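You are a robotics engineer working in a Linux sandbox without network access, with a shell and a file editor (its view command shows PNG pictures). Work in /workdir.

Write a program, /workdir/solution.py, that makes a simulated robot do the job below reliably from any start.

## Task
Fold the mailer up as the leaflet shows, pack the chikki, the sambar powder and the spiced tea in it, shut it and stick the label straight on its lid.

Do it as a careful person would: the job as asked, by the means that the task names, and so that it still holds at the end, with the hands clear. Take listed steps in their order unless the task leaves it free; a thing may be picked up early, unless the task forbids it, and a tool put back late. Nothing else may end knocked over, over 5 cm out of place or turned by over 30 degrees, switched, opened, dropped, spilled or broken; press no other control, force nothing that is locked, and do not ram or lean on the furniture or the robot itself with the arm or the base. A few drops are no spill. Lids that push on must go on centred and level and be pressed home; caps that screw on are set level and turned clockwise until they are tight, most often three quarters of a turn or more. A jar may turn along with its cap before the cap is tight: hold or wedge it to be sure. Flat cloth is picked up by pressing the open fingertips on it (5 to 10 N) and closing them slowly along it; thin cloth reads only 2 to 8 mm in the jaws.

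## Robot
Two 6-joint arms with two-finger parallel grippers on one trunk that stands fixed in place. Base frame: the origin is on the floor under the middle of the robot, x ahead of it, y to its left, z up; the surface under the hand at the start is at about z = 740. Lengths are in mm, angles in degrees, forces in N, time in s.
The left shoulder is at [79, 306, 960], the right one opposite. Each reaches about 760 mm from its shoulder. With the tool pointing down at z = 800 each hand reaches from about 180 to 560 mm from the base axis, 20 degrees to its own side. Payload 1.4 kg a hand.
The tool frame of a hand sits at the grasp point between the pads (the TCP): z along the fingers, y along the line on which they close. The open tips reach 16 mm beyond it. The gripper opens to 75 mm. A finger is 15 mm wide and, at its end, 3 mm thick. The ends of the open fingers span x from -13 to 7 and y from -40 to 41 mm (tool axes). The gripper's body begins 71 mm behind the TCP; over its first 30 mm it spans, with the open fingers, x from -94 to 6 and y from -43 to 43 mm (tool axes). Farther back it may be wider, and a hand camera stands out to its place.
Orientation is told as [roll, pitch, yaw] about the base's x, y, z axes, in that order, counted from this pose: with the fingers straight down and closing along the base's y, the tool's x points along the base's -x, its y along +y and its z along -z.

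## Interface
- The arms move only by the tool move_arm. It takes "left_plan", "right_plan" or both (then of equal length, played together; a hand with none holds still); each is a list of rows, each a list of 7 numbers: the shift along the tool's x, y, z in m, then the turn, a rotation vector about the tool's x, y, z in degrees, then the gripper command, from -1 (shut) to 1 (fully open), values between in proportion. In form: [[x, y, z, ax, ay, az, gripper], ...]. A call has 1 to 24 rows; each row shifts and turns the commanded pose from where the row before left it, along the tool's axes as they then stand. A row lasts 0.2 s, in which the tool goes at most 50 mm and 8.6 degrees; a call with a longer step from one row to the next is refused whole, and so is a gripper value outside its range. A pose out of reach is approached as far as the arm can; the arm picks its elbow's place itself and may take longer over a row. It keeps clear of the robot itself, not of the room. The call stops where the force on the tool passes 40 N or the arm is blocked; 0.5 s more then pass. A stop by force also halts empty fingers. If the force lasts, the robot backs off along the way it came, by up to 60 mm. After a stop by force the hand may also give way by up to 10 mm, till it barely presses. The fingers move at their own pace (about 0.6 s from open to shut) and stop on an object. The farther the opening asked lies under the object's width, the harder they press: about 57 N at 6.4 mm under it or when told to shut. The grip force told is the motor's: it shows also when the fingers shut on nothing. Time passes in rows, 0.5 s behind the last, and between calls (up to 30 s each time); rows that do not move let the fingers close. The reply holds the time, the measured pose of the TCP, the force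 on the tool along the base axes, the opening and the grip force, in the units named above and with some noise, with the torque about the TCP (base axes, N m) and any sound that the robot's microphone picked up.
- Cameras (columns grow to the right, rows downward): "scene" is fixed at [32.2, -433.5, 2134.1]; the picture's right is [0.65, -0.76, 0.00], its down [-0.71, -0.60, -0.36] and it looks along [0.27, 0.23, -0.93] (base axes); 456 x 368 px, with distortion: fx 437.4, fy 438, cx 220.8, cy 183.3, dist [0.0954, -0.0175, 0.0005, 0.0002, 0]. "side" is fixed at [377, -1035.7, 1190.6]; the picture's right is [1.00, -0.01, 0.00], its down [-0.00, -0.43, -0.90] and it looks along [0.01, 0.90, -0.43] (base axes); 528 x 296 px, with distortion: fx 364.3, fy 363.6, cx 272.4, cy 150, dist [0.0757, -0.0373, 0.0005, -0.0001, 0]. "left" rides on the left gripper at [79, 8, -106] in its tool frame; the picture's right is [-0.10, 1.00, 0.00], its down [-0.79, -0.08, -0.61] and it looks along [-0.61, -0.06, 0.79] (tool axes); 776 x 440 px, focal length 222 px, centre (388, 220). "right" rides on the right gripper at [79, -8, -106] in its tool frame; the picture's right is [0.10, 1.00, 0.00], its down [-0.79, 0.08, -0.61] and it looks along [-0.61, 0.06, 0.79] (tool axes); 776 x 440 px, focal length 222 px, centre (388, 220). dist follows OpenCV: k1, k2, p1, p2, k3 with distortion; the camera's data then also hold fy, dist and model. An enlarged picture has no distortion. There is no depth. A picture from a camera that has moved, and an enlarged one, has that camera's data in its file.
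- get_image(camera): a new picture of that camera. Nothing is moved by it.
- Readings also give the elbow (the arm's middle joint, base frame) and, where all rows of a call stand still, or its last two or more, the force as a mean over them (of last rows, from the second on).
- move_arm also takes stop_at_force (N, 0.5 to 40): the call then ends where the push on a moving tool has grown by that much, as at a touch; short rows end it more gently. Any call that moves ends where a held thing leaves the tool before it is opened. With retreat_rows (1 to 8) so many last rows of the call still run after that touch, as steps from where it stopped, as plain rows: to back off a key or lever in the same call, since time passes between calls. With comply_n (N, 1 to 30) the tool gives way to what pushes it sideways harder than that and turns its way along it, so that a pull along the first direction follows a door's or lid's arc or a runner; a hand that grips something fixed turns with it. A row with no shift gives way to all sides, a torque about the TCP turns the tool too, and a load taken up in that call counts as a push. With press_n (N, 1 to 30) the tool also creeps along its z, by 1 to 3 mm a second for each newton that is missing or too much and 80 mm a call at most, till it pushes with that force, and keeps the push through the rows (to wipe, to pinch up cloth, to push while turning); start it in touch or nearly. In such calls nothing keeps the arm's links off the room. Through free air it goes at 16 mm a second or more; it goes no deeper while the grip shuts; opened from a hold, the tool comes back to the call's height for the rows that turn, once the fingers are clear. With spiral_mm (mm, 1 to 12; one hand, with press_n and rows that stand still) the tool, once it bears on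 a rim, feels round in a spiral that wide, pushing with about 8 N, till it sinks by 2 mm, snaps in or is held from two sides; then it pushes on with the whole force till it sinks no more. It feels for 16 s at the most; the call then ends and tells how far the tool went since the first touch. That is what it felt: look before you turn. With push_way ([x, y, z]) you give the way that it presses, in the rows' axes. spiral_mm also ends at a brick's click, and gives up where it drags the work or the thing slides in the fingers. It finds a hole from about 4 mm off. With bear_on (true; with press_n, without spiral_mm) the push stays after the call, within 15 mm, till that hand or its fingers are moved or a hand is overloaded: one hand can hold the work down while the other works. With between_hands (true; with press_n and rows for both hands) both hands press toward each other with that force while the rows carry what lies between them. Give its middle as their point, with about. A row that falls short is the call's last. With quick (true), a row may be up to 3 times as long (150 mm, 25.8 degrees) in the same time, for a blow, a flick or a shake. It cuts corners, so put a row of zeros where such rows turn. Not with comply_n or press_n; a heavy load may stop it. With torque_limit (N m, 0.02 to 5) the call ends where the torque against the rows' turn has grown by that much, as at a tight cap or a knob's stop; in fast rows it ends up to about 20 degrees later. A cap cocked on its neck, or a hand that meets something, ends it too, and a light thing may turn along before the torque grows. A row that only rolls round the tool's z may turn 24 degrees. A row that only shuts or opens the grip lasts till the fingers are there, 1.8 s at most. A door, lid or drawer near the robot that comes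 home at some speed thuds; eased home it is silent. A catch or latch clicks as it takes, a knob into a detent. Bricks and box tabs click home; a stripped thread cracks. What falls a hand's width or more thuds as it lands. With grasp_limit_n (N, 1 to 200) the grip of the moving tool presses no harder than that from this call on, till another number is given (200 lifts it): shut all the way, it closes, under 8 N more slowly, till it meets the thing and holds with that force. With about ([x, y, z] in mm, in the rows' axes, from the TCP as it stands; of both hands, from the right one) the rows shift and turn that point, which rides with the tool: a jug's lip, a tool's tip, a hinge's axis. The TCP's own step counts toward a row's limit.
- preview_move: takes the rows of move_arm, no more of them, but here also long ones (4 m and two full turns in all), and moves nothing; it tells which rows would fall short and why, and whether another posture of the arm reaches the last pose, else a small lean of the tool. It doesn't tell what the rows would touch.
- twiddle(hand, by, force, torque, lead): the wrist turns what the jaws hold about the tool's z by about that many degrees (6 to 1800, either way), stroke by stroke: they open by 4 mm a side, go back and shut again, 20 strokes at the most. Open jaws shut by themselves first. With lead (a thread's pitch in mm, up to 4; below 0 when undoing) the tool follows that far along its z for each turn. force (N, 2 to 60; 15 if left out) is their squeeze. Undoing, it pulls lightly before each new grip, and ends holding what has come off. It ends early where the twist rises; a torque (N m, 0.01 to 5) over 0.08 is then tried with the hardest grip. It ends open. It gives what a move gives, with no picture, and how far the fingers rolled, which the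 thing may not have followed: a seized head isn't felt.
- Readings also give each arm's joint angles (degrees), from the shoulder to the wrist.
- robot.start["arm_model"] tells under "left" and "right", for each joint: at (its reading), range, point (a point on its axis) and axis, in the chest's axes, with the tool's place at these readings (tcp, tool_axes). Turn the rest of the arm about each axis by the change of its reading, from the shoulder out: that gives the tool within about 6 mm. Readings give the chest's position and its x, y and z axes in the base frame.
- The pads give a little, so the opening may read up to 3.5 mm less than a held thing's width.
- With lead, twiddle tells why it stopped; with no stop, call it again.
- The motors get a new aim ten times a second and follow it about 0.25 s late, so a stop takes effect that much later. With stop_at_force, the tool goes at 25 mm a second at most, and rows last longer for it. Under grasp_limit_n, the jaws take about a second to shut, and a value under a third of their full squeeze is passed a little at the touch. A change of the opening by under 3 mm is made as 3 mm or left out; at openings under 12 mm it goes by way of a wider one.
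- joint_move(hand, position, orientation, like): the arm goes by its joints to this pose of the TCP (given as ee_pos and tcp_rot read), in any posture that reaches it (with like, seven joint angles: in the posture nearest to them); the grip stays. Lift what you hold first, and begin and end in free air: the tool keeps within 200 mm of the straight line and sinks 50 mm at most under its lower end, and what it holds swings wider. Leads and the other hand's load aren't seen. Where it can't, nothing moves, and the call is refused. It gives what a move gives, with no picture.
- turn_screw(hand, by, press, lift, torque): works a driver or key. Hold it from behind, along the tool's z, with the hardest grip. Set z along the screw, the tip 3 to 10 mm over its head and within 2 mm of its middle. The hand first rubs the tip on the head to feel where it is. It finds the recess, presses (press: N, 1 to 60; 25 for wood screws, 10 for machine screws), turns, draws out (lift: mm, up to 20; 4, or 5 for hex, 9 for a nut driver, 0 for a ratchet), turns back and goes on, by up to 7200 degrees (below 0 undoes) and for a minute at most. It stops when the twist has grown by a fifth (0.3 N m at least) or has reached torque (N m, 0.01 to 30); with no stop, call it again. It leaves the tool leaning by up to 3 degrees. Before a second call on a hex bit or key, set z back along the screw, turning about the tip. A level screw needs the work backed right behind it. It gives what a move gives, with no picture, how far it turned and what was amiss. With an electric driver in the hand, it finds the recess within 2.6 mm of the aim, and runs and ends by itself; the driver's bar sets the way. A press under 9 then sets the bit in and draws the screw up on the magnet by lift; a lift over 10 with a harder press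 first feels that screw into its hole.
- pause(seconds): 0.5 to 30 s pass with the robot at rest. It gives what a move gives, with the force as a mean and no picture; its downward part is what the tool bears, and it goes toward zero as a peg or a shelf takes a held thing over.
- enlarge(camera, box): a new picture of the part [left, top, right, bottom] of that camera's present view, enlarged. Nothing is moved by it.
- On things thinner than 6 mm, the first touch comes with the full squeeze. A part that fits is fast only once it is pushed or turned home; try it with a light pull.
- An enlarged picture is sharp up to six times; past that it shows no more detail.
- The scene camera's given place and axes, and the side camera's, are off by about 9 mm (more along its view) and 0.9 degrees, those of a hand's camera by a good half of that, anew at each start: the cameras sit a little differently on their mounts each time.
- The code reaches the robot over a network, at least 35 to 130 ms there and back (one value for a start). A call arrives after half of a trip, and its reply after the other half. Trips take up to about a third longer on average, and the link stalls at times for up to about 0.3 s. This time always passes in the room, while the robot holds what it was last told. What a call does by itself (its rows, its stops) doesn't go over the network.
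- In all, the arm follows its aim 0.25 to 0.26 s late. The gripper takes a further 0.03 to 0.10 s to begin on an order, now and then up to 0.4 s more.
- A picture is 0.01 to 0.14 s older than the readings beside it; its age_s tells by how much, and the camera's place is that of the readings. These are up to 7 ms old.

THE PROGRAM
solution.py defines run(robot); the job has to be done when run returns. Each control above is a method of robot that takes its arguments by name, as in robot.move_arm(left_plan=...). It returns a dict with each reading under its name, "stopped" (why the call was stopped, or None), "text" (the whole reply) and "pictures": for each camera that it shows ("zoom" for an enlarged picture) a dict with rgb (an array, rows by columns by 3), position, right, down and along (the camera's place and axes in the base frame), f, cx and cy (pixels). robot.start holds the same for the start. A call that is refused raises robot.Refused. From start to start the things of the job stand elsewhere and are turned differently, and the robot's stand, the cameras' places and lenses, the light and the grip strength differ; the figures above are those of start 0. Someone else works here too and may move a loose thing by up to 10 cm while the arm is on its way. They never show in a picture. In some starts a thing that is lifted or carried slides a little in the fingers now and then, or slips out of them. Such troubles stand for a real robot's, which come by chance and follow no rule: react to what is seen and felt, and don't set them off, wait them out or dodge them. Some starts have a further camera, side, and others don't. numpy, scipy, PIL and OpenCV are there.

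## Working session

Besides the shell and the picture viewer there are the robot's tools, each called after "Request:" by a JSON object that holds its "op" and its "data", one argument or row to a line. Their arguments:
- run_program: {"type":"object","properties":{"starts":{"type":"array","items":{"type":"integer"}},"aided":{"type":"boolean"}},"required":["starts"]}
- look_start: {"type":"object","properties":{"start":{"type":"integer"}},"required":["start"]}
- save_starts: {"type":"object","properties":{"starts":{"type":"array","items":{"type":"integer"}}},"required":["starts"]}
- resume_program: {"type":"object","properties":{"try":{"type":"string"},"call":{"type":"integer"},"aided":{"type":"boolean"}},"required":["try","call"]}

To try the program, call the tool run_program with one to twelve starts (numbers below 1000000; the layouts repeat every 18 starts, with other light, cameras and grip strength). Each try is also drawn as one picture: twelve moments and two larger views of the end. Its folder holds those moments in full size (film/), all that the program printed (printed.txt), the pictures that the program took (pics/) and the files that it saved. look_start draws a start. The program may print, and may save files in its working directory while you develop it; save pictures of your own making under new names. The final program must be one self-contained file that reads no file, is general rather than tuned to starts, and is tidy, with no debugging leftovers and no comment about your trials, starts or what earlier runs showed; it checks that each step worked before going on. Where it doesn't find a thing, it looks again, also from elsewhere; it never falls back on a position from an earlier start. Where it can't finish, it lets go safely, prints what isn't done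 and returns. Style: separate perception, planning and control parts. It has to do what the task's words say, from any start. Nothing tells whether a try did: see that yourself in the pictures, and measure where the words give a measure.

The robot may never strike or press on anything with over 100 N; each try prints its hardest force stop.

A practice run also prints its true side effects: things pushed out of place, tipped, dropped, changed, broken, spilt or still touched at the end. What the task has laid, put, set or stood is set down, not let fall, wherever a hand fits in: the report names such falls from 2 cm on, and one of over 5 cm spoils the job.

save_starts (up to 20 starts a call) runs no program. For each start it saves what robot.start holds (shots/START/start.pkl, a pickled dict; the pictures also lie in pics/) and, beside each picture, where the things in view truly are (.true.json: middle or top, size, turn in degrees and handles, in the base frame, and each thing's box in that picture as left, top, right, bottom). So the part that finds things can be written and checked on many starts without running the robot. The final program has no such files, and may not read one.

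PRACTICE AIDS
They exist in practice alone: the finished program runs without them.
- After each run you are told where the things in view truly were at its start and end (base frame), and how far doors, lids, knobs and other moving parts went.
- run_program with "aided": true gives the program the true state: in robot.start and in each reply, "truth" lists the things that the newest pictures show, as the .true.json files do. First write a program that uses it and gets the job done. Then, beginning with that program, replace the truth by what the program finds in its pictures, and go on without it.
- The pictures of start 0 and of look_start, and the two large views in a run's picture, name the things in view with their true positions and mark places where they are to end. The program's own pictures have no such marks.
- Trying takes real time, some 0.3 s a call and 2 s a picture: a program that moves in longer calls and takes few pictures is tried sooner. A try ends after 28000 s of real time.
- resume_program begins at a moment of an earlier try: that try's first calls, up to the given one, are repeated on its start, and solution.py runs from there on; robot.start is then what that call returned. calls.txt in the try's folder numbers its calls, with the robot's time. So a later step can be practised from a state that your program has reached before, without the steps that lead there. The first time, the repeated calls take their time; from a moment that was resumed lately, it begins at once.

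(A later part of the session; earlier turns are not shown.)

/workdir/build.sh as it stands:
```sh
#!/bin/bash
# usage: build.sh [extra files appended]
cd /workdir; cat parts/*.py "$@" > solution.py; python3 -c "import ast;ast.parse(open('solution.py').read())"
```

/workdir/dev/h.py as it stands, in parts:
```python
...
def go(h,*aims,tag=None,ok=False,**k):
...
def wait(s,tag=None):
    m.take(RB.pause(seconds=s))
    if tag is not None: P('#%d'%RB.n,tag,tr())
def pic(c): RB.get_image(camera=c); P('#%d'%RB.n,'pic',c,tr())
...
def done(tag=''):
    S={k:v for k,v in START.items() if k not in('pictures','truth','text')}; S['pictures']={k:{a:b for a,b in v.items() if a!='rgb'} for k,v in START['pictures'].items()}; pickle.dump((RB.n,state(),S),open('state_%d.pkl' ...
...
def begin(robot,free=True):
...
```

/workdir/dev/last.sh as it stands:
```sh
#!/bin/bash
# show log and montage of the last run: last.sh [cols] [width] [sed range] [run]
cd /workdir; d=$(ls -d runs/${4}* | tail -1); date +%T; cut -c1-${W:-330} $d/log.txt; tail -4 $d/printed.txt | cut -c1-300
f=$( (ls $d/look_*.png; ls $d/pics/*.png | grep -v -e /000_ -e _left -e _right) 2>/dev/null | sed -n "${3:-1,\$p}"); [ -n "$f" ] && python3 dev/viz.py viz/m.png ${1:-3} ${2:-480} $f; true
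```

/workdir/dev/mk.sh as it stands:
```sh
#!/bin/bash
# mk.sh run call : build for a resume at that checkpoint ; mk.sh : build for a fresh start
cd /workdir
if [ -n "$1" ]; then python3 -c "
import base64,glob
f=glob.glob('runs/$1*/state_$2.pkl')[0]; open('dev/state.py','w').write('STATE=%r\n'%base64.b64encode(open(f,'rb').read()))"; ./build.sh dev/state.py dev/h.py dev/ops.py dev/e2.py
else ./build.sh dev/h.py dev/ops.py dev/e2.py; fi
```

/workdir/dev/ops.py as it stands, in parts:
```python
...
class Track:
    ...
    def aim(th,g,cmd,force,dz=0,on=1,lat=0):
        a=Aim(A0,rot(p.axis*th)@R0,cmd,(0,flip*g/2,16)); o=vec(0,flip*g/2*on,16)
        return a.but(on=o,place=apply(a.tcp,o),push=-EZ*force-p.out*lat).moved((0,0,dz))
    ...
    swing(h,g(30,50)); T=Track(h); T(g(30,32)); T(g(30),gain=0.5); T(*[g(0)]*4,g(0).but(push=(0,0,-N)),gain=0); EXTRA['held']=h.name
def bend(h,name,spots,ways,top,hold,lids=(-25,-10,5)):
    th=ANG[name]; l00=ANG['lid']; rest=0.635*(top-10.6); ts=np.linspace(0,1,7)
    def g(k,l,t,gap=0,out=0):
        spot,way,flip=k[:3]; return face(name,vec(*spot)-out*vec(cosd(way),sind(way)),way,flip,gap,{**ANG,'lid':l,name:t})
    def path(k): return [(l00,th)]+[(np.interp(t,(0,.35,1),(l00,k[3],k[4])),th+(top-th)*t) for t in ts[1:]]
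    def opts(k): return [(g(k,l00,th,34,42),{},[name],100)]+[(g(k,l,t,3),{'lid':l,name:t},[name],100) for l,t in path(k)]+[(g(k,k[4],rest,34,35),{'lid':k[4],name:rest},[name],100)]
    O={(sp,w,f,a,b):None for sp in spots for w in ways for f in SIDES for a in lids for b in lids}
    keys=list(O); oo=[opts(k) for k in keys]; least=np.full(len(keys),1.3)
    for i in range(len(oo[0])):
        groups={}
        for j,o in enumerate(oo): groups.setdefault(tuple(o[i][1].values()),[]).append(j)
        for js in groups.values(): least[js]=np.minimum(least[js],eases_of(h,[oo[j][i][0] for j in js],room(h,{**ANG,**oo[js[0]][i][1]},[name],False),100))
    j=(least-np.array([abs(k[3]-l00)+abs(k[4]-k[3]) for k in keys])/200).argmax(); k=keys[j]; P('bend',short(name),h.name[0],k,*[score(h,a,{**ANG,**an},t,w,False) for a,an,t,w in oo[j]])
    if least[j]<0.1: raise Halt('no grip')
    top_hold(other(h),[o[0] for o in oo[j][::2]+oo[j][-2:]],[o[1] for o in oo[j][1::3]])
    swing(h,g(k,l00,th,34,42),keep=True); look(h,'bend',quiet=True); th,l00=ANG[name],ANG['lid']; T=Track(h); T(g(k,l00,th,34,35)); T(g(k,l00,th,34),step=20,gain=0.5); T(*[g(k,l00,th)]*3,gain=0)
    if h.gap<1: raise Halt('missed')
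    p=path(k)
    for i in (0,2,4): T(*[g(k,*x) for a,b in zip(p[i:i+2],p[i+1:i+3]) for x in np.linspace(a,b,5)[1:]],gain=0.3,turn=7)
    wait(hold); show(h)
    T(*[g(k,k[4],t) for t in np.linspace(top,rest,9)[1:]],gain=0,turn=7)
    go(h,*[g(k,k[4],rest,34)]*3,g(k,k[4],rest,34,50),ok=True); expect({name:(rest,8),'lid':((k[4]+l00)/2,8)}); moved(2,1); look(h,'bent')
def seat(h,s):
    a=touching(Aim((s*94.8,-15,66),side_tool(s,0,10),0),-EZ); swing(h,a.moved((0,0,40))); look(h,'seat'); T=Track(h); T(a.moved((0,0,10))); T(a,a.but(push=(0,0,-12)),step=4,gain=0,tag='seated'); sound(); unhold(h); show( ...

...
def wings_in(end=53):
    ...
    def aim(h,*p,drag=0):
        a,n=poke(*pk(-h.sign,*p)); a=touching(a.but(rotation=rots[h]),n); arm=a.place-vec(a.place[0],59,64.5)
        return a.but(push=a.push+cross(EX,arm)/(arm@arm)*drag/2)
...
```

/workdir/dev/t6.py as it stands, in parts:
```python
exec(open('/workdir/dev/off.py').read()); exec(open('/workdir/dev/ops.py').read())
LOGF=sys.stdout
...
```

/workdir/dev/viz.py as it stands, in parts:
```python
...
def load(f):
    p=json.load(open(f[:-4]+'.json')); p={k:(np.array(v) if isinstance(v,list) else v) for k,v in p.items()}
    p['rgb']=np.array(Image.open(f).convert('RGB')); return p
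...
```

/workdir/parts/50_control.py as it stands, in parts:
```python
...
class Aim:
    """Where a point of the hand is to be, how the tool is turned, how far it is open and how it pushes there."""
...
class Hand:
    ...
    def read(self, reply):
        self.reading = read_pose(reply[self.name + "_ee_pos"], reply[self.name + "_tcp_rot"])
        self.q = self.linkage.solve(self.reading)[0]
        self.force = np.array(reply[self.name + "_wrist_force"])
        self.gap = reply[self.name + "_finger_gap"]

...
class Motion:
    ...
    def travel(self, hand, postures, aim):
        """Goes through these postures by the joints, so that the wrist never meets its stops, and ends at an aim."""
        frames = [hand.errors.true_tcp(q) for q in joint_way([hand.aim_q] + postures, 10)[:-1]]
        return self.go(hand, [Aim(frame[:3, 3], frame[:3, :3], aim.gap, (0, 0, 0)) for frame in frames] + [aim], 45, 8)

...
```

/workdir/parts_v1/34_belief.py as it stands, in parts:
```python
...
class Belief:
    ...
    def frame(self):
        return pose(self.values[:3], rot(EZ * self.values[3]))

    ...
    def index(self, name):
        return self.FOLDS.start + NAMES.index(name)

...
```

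```bash
cd /workdir; W=220 dev/last.sh 3 480 '3,$p'
```

```text
12:28:16
bend w- l ((-122, 197), -30, -1, -5, -5) 1.67reach 2.38reach 3.10flap 2.08reach 1.83reach 1.74front 1.68front 1.66front 1.62reach
steady r 1.43 (94.8, -40) t24>-25 c-31
#327 steady r err [ 2.  -1.2 -0.9] rot [-0.4 -0.7 -0.1] off [-0.6  1.2  1.9] F [ 1.2  0.1 14. ] g0.0 T[350, 3, 741] y-90.0 t0 front=89 lid=-26 back=90 w-=15
#329 look bend l q0.55/137/0 d [-0.8 -1.2  0.2] E[350.  -0. 738. -90.] front=90 back=91 lid=-28 flap=-20 w+=-3 w-=14 T[350, 3, 741] y-90.0 t0 front=89 back=90 w-=15
#336  l aim [-76.6  31.7 143.2] is [-74.5  32.1 143.7] F [-1.4  0.5  1. ] o16 g2.1/59  T[350, 3, 741] y-90.0 t0 front=89 lid=-5 w-=108 flap=-20
#339 look bent l q0.54/200/0 d [-0.4 -0.9  0.5] E[351.   -0.4 737.9 -90. ] front=91 back=92 lid=-18 flap=-19 w-=58 T[350, 3, 741] y-90.0 t0 front=89 back=91 w-=60
bend w+ r ((120, 180), -150, 1, -15, -15) 0.88reach 1.80reach 2.35reach 2.69w+ 2.58reach 1.98fe+ 1.67front 1.44front 2.38reach
steady l 1.38 (-94.8, -40) t24>-155 c133
#344 steady l err [-3.8 -3.6 -2.2] rot [-0.7  0.8 -0.1] off [-0.2 -0.4 -0.7] F [-0.3 -2.  16.1] g0.0 T[350, 3, 741] y-90.0 t0 front=89 w-=60
#354  r aim [ 76.7  43.4 129.6] is [ 77.5  43.5 129. ] F [ 1.  -0.1  0.9] o16 g2.1/59  T[350, 2, 742] y-90.0 t0 w+=107 front=90 lid=-15 w-=60
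#357 look bent r q0.66/222/0 d [-1.6 -1.3  1.3] E[352.3  -0.8 737.7 -89.8] front=89 back=91 lid=-17 flap=-19 w+=59 w-=59 T[350, 2, 741] y-90.0 t0 w+=60 front=90 w-=60
== #357  E[352.3  -0.8 737.7 -89.8] front=89 back=91 lid=-17 flap=-19 w+=59 w-=59
bend flap r ((0, 272), -140, -1, -25, -25) -0.99reach 0.12reach 0.17reach 0.16reach 0.31reach -0.15w+ -0.21w+ -0.39w+ 0.64w+
HALT no grip
```

```bash
cd /workdir; python3 - <<'E'
s=open('/workdir/dev/ops.py').read()
a=s.index('def bend'); b=s.index('def seat'); t=s[a:b]
t=t.replace("lids=(-25,-10,5)):","lids=(-25,-10,5),leave=None):").replace("[(g(k,k[4],rest,34,35),{'lid':k[4],name:rest},[name],100)]","[(g(k,leave or k[4],rest,34,35),{'lid':leave or k[4],name:rest},[name],100)]")
t=t.replace("T(*[g(k,k[4],t) for t in np.linspace(top,rest,9)[1:]],gain=0,turn=7)","le=leave or k[4]; T(*[g(k,*x) for x in np.linspace((k[4],top),(le,rest),9)[1:]],gain=0,turn=7)\n    if leave: wait(3); le-=10; T(g(k,le,rest),gain=0)")
t=t.replace("go(h,*[g(k,k[4],rest,34)]*3,g(k,k[4],rest,34,50),ok=True)","go(h,*[g(k,le,rest,34)]*3,g(k,le,rest,34,42),ok=True)").replace("'lid':((k[4]+l00)/2,8)","'lid':(np.clip(l00,le-10,le+10) if not leave else le,5)")
open('/workdir/dev/ops.py','w').write(s[:a]+t+s[b:])
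E
cat > dev/e2.py <<'E'
def main(robot):
    begin(robot)
    bend(R,('wing',1),[(122,197),(120,180)],range(-170,-89,10),75,0.5,(-15,-5,5),leave=20); done()
    bend(R,'flap',[(x,272) for x in (0,30,55)],range(-140,-89,10),108,3); pic('side'); done()
    wings_in(); pic('side'); done()
E
sed -i 's/rest=0.635\*(top-10.6); ts/rest=max(0.635*(top-10.6),th); ts/' dev/ops.py; dev/mk.sh 059 357
```

```text
(no output)
```

Request:
{"op": "resume_program", "data": {
  "try": "059_start10",
  "call": 357,
  "aided": true
}}

```text
start 10: the program ran to its end; ended at 678 s after 34 calls; force stops 0; side effects: parcel flap is still touched; parcel does not stay where it was left; picture: runs/060_start10/film.png
truly, at the start (base frame, mm): mailer middle [391.0, -20.0, 741.0], turned -73.0 degrees; chikki middle [373.0, -516.0, 749.0], turned -139.0 degrees; mailer inside top [395.0, -19.0, 743.0], turned -73.0 degrees; sambar powder middle [370.0, 331.0, 751.0], turned 179.0 degrees; spiced tea middle [294.0, -304.0, 751.0], turned -154.0 degrees; label middle [545.0, -311.0, 815.0], turned -74.0 degrees; mailer right front ear middle [341.0, -162.0, 741.0], turned to -0.0 degrees (shut 90.0, open 0.0); mailer right wall top middle [439.0, -178.0, 741.0], turned to 0.0 degrees (shut 90.0, open 0.0); mailer right inner wall middle [449.0, -210.0, 741.0], turned to 0.0 degrees (shut 90.0, open 0.0); mailer right outer wall middle [429.0, -144.0, 741.0], turned to -0.0 degrees (shut 90.0, open 0.0); mailer left inner wall middle [333.0, 170.0, 741.0], turned to 0.0 degrees (shut 90.0, open 0.0); mailer front wall middle [304.0, -46.0, 741.0], turned to 0.0 degrees (shut 90.0, open 0.0); mailer left wall top middle [343.0, 138.0, 741.0], turned to 0.0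 degrees (shut 90.0, open 0.0); mailer right back ear middle [511.0, -110.0, 741.0], turned to 0.0 degrees (shut 90.0, open 0.0); label feeder middle [581.0, -300.0, 777.0], turned -74.0 degrees; mailer left outer wall middle [353.0, 104.0, 741.0], turned to -0.0 degrees (shut 90.0, open 0.0)
truly, at the end (base frame, mm): mailer middle [295.0, 70.0, 862.0], turned -146.0 degrees; chikki middle [373.0, -516.0, 749.0], turned -139.0 degrees; mailer inside top [296.0, 67.0, 859.0], turned -146.0 degrees; sambar powder middle [370.0, 331.0, 751.0], turned 179.0 degrees; spiced tea middle [294.0, -304.0, 751.0], turned -154.0 degrees; label middle [545.0, -311.0, 815.0], turned -74.0 degrees; mailer left front ear middle [391.0, 112.0, 871.0], turned to 89.5 degrees (shut 90.0, open 0.0); mailer tuck flap middle [416.0, -108.0, 860.0], turned to 14.7 degrees (shut 90.0, open 0.0); mailer left outer wall middle [392.0, 100.0, 840.0], turned to 89.6 degrees (shut 90.0, open 0.0); mailer left inner wall middle [387.0, 95.0, 843.0], turned to 89.8 degrees (shut 90.0, open 0.0); mailer left wall top middle [409.0, 75.0, 850.0], turned to 89.6 degrees (shut 90.0, open 0.0); mailer left back ear middle [386.0, 85.0, 811.0], turned to 89.5 degrees (shut 90.0, open 0.0); mailer lid middle [364.0, -45.0, 837.0], turned to -4.8 degrees (shut 90.0, open 0.0); mailer front wall middle [319.0, 72.0, 925.0], turned to 89.6 degrees (shut 90.0, open 0.0); mailer right lid wing middle [289.0, -92.0, 886.0], turned to 57.8 degrees (shut 90.0, open 0.0); mailer left lid wing middle [445.0, 14.0, 824.0], turned to 57.9 degrees (shut 90.0, open 0.0)
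truly, parts that move: mailer right front ear turns from 90 (shut) to 0 (open) degrees: -0 at the start, -0 to 89.6 on the way, 89.5 at the end; mailer right wall top turns from 90 (shut) to 0 (open) degrees: 0 at the start, 0 to 89.5 on the way, 89.4 at the end; mailer right inner wall turns from 90 (shut) to 0 (open) degrees: 0 at the start, 0 to 99.8 on the way, 89.9 at the end; mailer right outer wall turns from 90 (shut) to 0 (open) degrees: -0 at the start, -0 to 89.8 on the way, 89.6 at the end; mailer left inner wall turns from 90 (shut) to 0 (open) degrees: 0 at the start, 0 to 98.6 on the way, 89.8 at the end; mailer front wall turns from 90 (shut) to 0 (open) degrees: 0 at the start, 0 to 89.6 on the way, 89.6 at the end; mailer left wall top turns from 90 (shut) to 0 (open) degrees: 0 at the start, 0 to 89.7 on the way, 89.6 at the end; mailer right back ear turns from 90 (shut) to 0 (open) degrees: 0 at the start, 0 to 0 on the way, 0 at the end
```

```bash
cd /workdir; W=220 dev/last.sh 3 480 '3,$p'
```

```text
12:33:53
bend w+ r ((120, 180), -130, 1, -15, -15) 3.04fe+ 1.26flap 1.26flap 1.24flap 1.23flap 1.22flap 1.20flap 1.19flap 1.02reach
#366  r aim [ 94.4  42.9 130. ] is [ 96.   40.8 128.4] F [ 1.5 -0.4 -0.6] o16 g2.1/59  T[350, 2, 742] y-90.0 t0 w+=74 w-=60 front=90 lid=-14
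#371 look bent r q0.72/240/0 d [-1.1  1.6  1.6] E[352.3  -0.1 737.7 -90.6] front=92 back=91 lid=4 flap=-19 w+=55 w-=59 T[350, 2, 741] y-90.0 t0 w+=58 w-=58 front=90 lid=4
== #371  E[352.3  -0.1 737.7 -90.6] front=92 back=91 lid=4 flap=-19 w+=55 w-=59
bend flap r ((0, 272), -130, 1, -25, -25) 0.58reach 1.35reach 1.57flap 1.57flap 1.57flap 1.57flap 1.57flap 0.19reach 1.61flap
#373 look bend r q0.64/127/0 d [-1.8 -1.8 -0.8] E[353.2  -0.9 737.7 -90.8] front=90 back=90 lid=5 flap=-19 w+=55 w-=58 T[350, 2, 741] y-90.0 t0 w+=58 w-=58 front=90 back=91 lid=3 flap=-20
#380  r aim [ -1.3  75.7 170.2] is [  0.1  74.6 175.3] F [ 2.4 -1.   3. ] o15 g2.1/59  T[350, 2, 743] y-90.0 t1 w+=58 w-=58 front=90 back=87 lid=-23 flap=110
#383 look bent r q0.74/230/0 d [-1.1 -1.1 -0.2] E[353.5  -1.5 737.7 -90.7] front=88 back=90 lid=-7 flap=47 w+=58 w-=57 T[351, 2, 741] y-90.0 t0 w+=58 w-=58 front=90 lid=-6 flap=45
#384 pic side T[351, 2, 741] y-90.0 t0 w+=58 w-=58 front=90 lid=-6 flap=45
== #384  E[353.5  -1.5 737.7 -90.7] front=88 back=90 lid=-7 flap=47 w+=58 w-=57
wings in l 1.33 t60>180 c-90
wings in r 1.33 t60>0 c-90
#388 look wing l q0.64/235/0 d [-1.3  1.3 -0.1] E[353.2  -2.3 737.9 -90.3] front=87 back=90 lid=-7 flap=46 w+=58 w-=59 T[352, 1, 742] y-90.0 t1 w+=58 w-=58 lid=-6 flap=47
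#391 look wing r q0.06/277/0 d [0. 0. 0.] E[353.2  -2.3 737.9 -90.3] front=87 back=90 lid=-7 flap=46 w+=58 w-=59 T[295, 70, 862] y-146.0 t74 w+=58 w-=58 front=90 lid=-5 flap=15
HALT lost
```

```bash
cd /workdir; python3 dev/viz.py viz/m.png 2 600 runs/060_start10/look_383.png runs/060_start10/look_388.png $(ls runs/060_start10/pics/*side.png | tail -1) runs/060_start10/look_391.png
```

```text
(no output)
```

View /workdir/viz/m.png

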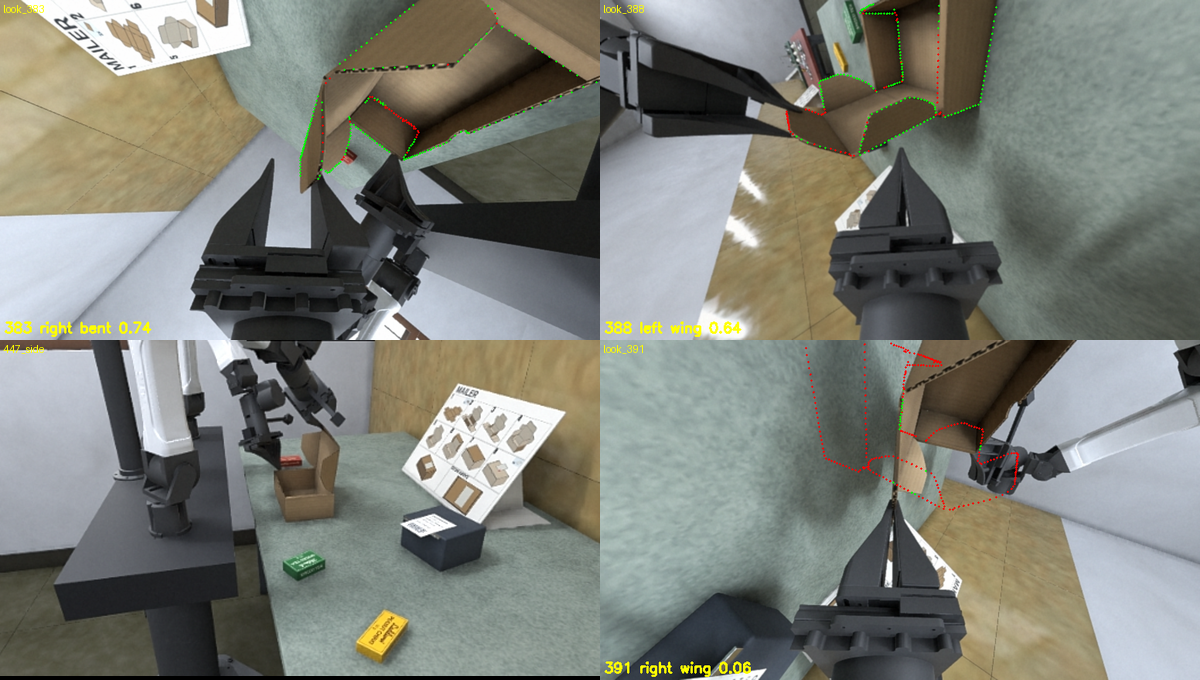

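```bash
cd /workdir; python3 - <<'E'
s=open('/workdir/dev/ops.py').read()
a=s.index('def bend'); b=s.index('def seat'); t=s[a:b]
t=t.replace("[(g(k,leave or k[4],rest,34,35),{'lid':leave or k[4],name:rest},[name],100)]","[(g(k,last(k),rest,34,55),{'lid':last(k),name:rest},[name],100)]")
t=t.replace("    def path(k)","    last=lambda k:leave-10 if leave else np.clip(l00,k[4]-10,k[4]+10)\n    def path(k)")
t=t.replace("le=leave or k[4]; T(","le=leave or last(k); T(").replace("g(k,le,rest,34,42)","g(k,le,rest,34,60)").replace("'lid':(np.clip(l00,le-10,le+10) if not leave else le,5)","'lid':(le,5)")
open('/workdir/dev/ops.py','w').write(s[:a]+t+s[b:])
s=open('/workdir/parts/50_control.py').read()
s=s.replace("""        return self.go(hand, [Aim(frame[:3, 3], frame[:3, :3], aim.gap, (0, 0, 0)) for frame in frames] + [aim], 45, 8)""","""        gaps = np.interp(np.linspace(0, 1, len(frames)), (0.3, 0.7), (hand.aim.gap, aim.gap))
        way = [Aim(frame[:3, 3], frame[:3, :3], gap, (0, 0, 0)) for frame, gap in zip(frames, gaps)]
        return self.go(hand, way + [aim], 45, 8)""")
open('/workdir/parts/50_control.py','w').write(s)
E
cat > dev/e2.py <<'E'
def main(robot):
    begin(robot)
    bend(R,'flap',[(x,272) for x in (0,30,55)],range(-140,-89,10),110,3); done()
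    wings_in(); pic('side'); done()
E
dev/mk.sh 060 371
```

```text
(no output)
```

Request:
{"op": "resume_program", "data": {
  "try": "060_start10",
  "call": 371,
  "aided": true
}}

```text
start 10: the program ran to its end; ended at 635 s after 0 calls; force stops 0; side effects: parcel left roll is still touched; picture: runs/061_start10/film.png
truly, at the start (base frame, mm): mailer middle [391.0, -20.0, 741.0], turned -73.0 degrees; chikki middle [373.0, -516.0, 749.0], turned -139.0 degrees; mailer inside top [395.0, -19.0, 743.0], turned -73.0 degrees; sambar powder middle [370.0, 331.0, 751.0], turned 179.0 degrees; spiced tea middle [294.0, -304.0, 751.0], turned -154.0 degrees; label middle [545.0, -311.0, 815.0], turned -74.0 degrees; mailer right front ear middle [341.0, -162.0, 741.0], turned to -0.0 degrees (shut 90.0, open 0.0); mailer right wall top middle [439.0, -178.0, 741.0], turned to 0.0 degrees (shut 90.0, open 0.0); mailer right inner wall middle [449.0, -210.0, 741.0], turned to 0.0 degrees (shut 90.0, open 0.0); mailer right outer wall middle [429.0, -144.0, 741.0], turned to -0.0 degrees (shut 90.0, open 0.0); mailer left inner wall middle [333.0, 170.0, 741.0], turned to 0.0 degrees (shut 90.0, open 0.0); mailer front wall middle [304.0, -46.0, 741.0], turned to 0.0 degrees (shut 90.0, open 0.0); mailer left wall top middle [343.0, 138.0, 741.0], turned to 0.0 degrees (shut 90.0, open 0.0); mailer right back ear middle [511.0, -110.0, 741.0], turned to 0.0 degrees (shut 90.0, open 0.0); label feeder middle [581.0, -300.0, 777.0], turned -74.0 degrees; mailer left outer wall middle [353.0, 104.0, 741.0], turned to -0.0 degrees (shut 90.0, open 0.0)
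truly, at the end (base frame, mm): mailer middle [350.0, 2.0, 741.0], turned -90.0 degrees; chikki middle [373.0, -516.0, 749.0], turned -139.0 degrees; mailer inside top [354.0, 2.0, 743.0], turned -90.0 degrees; sambar powder middle [370.0, 331.0, 751.0], turned 179.0 degrees; spiced tea middle [294.0, -304.0, 751.0], turned -154.0 degrees; label middle [545.0, -311.0, 815.0], turned -74.0 degrees; mailer left wall top middle [350.0, 97.0, 805.0], turned to 89.7 degrees (shut 90.0, open 0.0); mailer left outer wall middle [350.0, 100.0, 773.0], turned to 89.6 degrees (shut 90.0, open 0.0); mailer left inner wall middle [350.0, 93.0, 774.0], turned to 89.9 degrees (shut 90.0, open 0.0); mailer right lid wing middle [383.0, -98.0, 861.0], turned to 57.8 degrees (shut 90.0, open 0.0); mailer left lid wing middle [384.0, 101.0, 861.0], turned to 58.0 degrees (shut 90.0, open 0.0); mailer right wall top middle [349.0, -94.0, 805.0], turned to 89.5 degrees (shut 90.0, open 0.0); mailer front wall middle [290.0, 2.0, 773.0], turned to 89.5 degrees (shut 90.0, open 0.0); mailer right outer wall middle [349.0, -97.0, 773.0], turned to 89.6 degrees (shut 90.0, open 0.0); mailer right front ear middle [316.0, -93.0, 772.0], turned to 89.5 degrees (shut 90.0, open 0.0); mailer right inner wall middle [349.0, -90.0, 774.0], turned to 89.9 degrees (shut 90.0, open 0.0)
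truly, parts that move: mailer right front ear turns from 90 (shut) to 0 (open) degrees: -0 at the start, -0 to 89.5 on the way, 89.5 at the end; mailer right wall top turns from 90 (shut) to 0 (open) degrees: 0 at the start, 0 to 89.5 on the way, 89.5 at the end; mailer right inner wall turns from 90 (shut) to 0 (open) degrees: 0 at the start, 0 to 99.7 on the way, 89.9 at the end; mailer right outer wall turns from 90 (shut) to 0 (open) degrees: -0 at the start, -0 to 89.7 on the way, 89.6 at the end; mailer left inner wall turns from 90 (shut) to 0 (open) degrees: 0 at the start, 0 to 98.5 on the way, 89.9 at the end; mailer front wall turns from 90 (shut) to 0 (open) degrees: 0 at the start, 0 to 89.5 on the way, 89.5 at the end; mailer left wall top turns from 90 (shut) to 0 (open) degrees: 0 at the start, 0 to 89.7 on the way, 89.7 at the end; mailer right back ear turns from 90 (shut) to 0 (open) degrees: 0 at the start, 0 to 89.5 on the way, 89.5 at the end
```

```bash
cd /workdir; W=220 dev/last.sh 3 480 '3,$p'
```

```text
12:36:26
bend flap r ((0, 272), -130, 1, -25, -25) 0.58reach 1.35reach 1.57flap 1.57flap 1.57fe+ 1.57flap 1.57flap -0.10reach 1.72front
HALT no grip
```

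```bash
cd /workdir; python3 - <<'E'
import pickle
for r in ('059','060'):
  for d in pickle.load(open(f'runs/{r}_start10/data.pkl','rb')): print(r,d['n'],{str(k):v for k,v in d['ang'].items() if k in(('top',1),('top',-1),'lid')},d['truth']['mailer']['centre'])
E
grep -n -i -e click -e heard runs/060_start10/calls.txt | head; tail -3 runs/060_start10/calls.txt | cut -c1-200
```

```text
059 325 {"('top', 1)": 79.4, 'lid': -25.9, "('top', -1)": 80.7} [350.0, 3.0, 741.0]
059 329 {"('top', 1)": 79.4, 'lid': -25.9, "('top', -1)": 80.7} [350.0, 3.0, 741.0]
059 339 {"('top', 1)": 79.5, 'lid': -5.3, "('top', -1)": 80.7} [350.0, 3.0, 741.0]
059 342 {"('top', 1)": 79.5, 'lid': -16.2, "('top', -1)": 80.7} [350.0, 3.0, 741.0]
059 347 {"('top', 1)": 79.5, 'lid': -16.2, "('top', -1)": 80.7} [350.0, 3.0, 741.0]
059 357 {"('top', 1)": 79.5, 'lid': -15.1, "('top', -1)": 80.8} [350.0, 2.0, 741.0]
060 359 {"('top', -1)": 80.8, "('top', 1)": 79.5, 'lid': -15.7} [350.0, 2.0, 741.0]
060 371 {"('top', -1)": 89.7, "('top', 1)": 89.5, 'lid': 3.5} [350.0, 2.0, 741.0]
060 373 {"('top', -1)": 89.7, "('top', 1)": 89.5, 'lid': 3.4} [350.0, 2.0, 741.0]
060 383 {"('top', -1)": 89.6, "('top', 1)": 89.4, 'lid': -6.2} [351.0, 2.0, 741.0]
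060 388 {"('top', -1)": 89.6, "('top', 1)": 89.4, 'lid': -5.9} [352.0, 1.0, 742.0]
060 391 {"('top', -1)": 89.6, "('top', 1)": 89.4, 'lid': -4.8} [295.0, 70.0, 862.0]
389 677.1 s move_arm
390 678.1 s move_arm
391 678.1 s get_image
```

```bash
cd /workdir; sed -i 's/range(-140,-89,10),110,3)/range(-140,-89,10),110,3,(-36,-28,-20,-5))/' dev/e2.py; dev/mk.sh 060 371
```

```text
(no output)
```

Request:
{"op": "resume_program", "data": {
  "try": "060_start10",
  "call": 371,
  "aided": true
}}

```text
start 10: the program ran to its end; ended at 695 s after 28 calls; force stops 0; side effects: none; picture: runs/062_start10/film.png
truly, at the start (base frame, mm): mailer middle [391.0, -20.0, 741.0], turned -73.0 degrees; chikki middle [373.0, -516.0, 749.0], turned -139.0 degrees; mailer inside top [395.0, -19.0, 743.0], turned -73.0 degrees; sambar powder middle [370.0, 331.0, 751.0], turned 179.0 degrees; spiced tea middle [294.0, -304.0, 751.0], turned -154.0 degrees; label middle [545.0, -311.0, 815.0], turned -74.0 degrees; mailer right front ear middle [341.0, -162.0, 741.0], turned to -0.0 degrees (shut 90.0, open 0.0); mailer right wall top middle [439.0, -178.0, 741.0], turned to 0.0 degrees (shut 90.0, open 0.0); mailer right inner wall middle [449.0, -210.0, 741.0], turned to 0.0 degrees (shut 90.0, open 0.0); mailer right outer wall middle [429.0, -144.0, 741.0], turned to -0.0 degrees (shut 90.0, open 0.0); mailer left inner wall middle [333.0, 170.0, 741.0], turned to 0.0 degrees (shut 90.0, open 0.0); mailer front wall middle [304.0, -46.0, 741.0], turned to 0.0 degrees (shut 90.0, open 0.0); mailer left wall top middle [343.0, 138.0, 741.0], turned to 0.0 degrees (shut 90.0, open 0.0); mailer right back ear middle [511.0, -110.0, 741.0], turned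 to 0.0 degrees (shut 90.0, open 0.0); label feeder middle [581.0, -300.0, 777.0], turned -74.0 degrees; mailer left outer wall middle [353.0, 104.0, 741.0], turned to -0.0 degrees (shut 90.0, open 0.0)
truly, at the end (base frame, mm): mailer middle [266.0, -4.0, 741.0], turned -92.0 degrees; chikki middle [373.0, -516.0, 749.0], turned -139.0 degrees; mailer inside top [270.0, -4.0, 743.0], turned -92.0 degrees; sambar powder middle [370.0, 331.0, 751.0], turned 179.0 degrees; spiced tea middle [294.0, -304.0, 751.0], turned -154.0 degrees; label middle [545.0, -311.0, 815.0], turned -74.0 degrees; mailer left lid wing middle [304.0, 94.0, 862.0], turned to 60.2 degrees (shut 90.0, open 0.0); mailer right lid wing middle [298.0, -103.0, 862.0], turned to 59.8 degrees (shut 90.0, open 0.0); mailer left wall top middle [269.0, 92.0, 805.0], turned to 89.6 degrees (shut 90.0, open 0.0); mailer right wall top middle [263.0, -99.0, 805.0], turned to 89.4 degrees (shut 90.0, open 0.0); mailer right back ear middle [295.0, -100.0, 771.0], turned to 89.5 degrees (shut 90.0, open 0.0); mailer left outer wall middle [269.0, 95.0, 773.0], turned to 89.6 degrees (shut 90.0, open 0.0); mailer right outer wall middle [263.0, -102.0, 773.0], turned to 89.6 degrees (shut 90.0, open 0.0); mailer left inner wall middle [268.0, 88.0, 774.0], turned to 89.8 degrees (shut 90.0, open 0.0); mailer right inner wall middle [263.0, -95.0, 774.0], turned to 89.9 degrees (shut 90.0, open 0.0); mailer left front ear middle [236.0, 92.0, 772.0], turned to 89.5 degrees (shut 90.0, open 0.0)
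truly, parts that move: mailer right front ear turns from 90 (shut) to 0 (open) degrees: -0 at the start, -0 to 89.5 on the way, 89.5 at the end; mailer right wall top turns from 90 (shut) to 0 (open) degrees: 0 at the start, 0 to 89.5 on the way, 89.4 at the end; mailer right inner wall turns from 90 (shut) to 0 (open) degrees: 0 at the start, 0 to 89.9 on the way, 89.9 at the end; mailer right outer wall turns from 90 (shut) to 0 (open) degrees: -0 at the start, -0 to 89.6 on the way, 89.6 at the end; mailer left inner wall turns from 90 (shut) to 0 (open) degrees: 0 at the start, 0 to 89.9 on the way, 89.8 at the end; mailer front wall turns from 90 (shut) to 0 (open) degrees: 0 at the start, 0 to 89.6 on the way, 89.6 at the end; mailer left wall top turns from 90 (shut) to 0 (open) degrees: 0 at the start, 0 to 89.7 on the way, 89.6 at the end; mailer right back ear turns from 90 (shut) to 0 (open) degrees: 0 at the start, 0 to 89.5 on the way, 89.5 at the end
```

```bash
cd /workdir; W=220 dev/last.sh 3 480 '3,$p'
```

```text
12:40:27
bend flap r ((0, 272), -140, 1, -36, -36) 1.56reach 1.60flap 1.60flap 1.42reach 1.60flap 1.60flap 1.35w+ 1.03w+ 2.01fe+
#374 look bend r q0.61/92/0 d [-1.5 -0.1 -0.3] E[352.9  -0.6 737.7 -90.8] front=90 back=90 lid=5 flap=-18 w+=55 w-=58 T[350, 1, 741] y-90.0 t0 w+=58 w-=58 front=90 flap=-20 lid=3 back=91
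#381  r aim [ -1.4  97.1 165. ] is [  0.2  98.4 169.6] F [ 2.5 -0.7  3.8] o16 g2.1/58  T[351, 2, 742] y-90.0 t1 w+=58 w-=58 front=90 flap=110 lid=-32 back=86
#384 look bent r q0.75/247/0 d [-0.6 -2.3  0.7] E[353.9  -0.9 737.7 -90.3] front=88 back=90 lid=-8 flap=47 w+=58 w-=58 T[351, 2, 741] y-90.0 t0 w+=58 w-=58 front=90 flap=46 lid=-7 back=89
== #384  E[353.9  -0.9 737.7 -90.3] front=88 back=90 lid=-8 flap=47 w+=58 w-=58
wings in l 1.33 t60>180 c-90
wings in r 1.33 t60>0 c-90
#388 look wing l q0.63/239/0 d [-1.1  1.7 -0.2] E[353.3  -1.5 737.9 -90. ] front=88 back=90 lid=-8 flap=47 w+=58 w-=59 T[352, 1, 742] y-89.0 t0 w+=58 w-=58 flap=47 lid=-7 back=89
#392 pressed l e [ 2.8 -0.4  5.2] F [-1.6  1.6 -0.5] r e [-3.9 -0.2  4. ] F [-0.7 -2.4  0.3] T[310, -3, 741] y-89.0 t0 w+=60 w-=59 flap=50
#393 15 l e [ 2.5 -2.6 -0.5] F [-1.6  1.4  0.2] r e [-2.9 -3.5  1.8] F [ 1.2  2.9 -2. ] T[290, -4, 741] y-89.0 t0 w+=60 w-=59 flap=50 lid=2
#394 35 l e [ 1.1  0.2 -1.1] F [0.1 0.7 1.4] r e [-1.1 -0.5 -1.5] F [1.3 1.6 1.1] T[274, -4, 741] y-89.0 t0 w+=60 w-=59
#395 53 l e [-1.1 -0.5 -2.4] F [ 1.1 -1.6  0.6] r e [-0.6 -1.4  0. ] F [0.  0.6 0.8] T[266, -4, 741] y-92.0 t0 w+=60 w-=60
#399 look wings in r q0.14/232/0 d [0. 0. 0.] E[353.3  -4.4 737.5 -89.8] front=87 back=89 lid=47 flap=47 w+=88 w-=88 T[266, -4, 741] y-92.0 t0 w+=60 w-=60
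HALT lost
```

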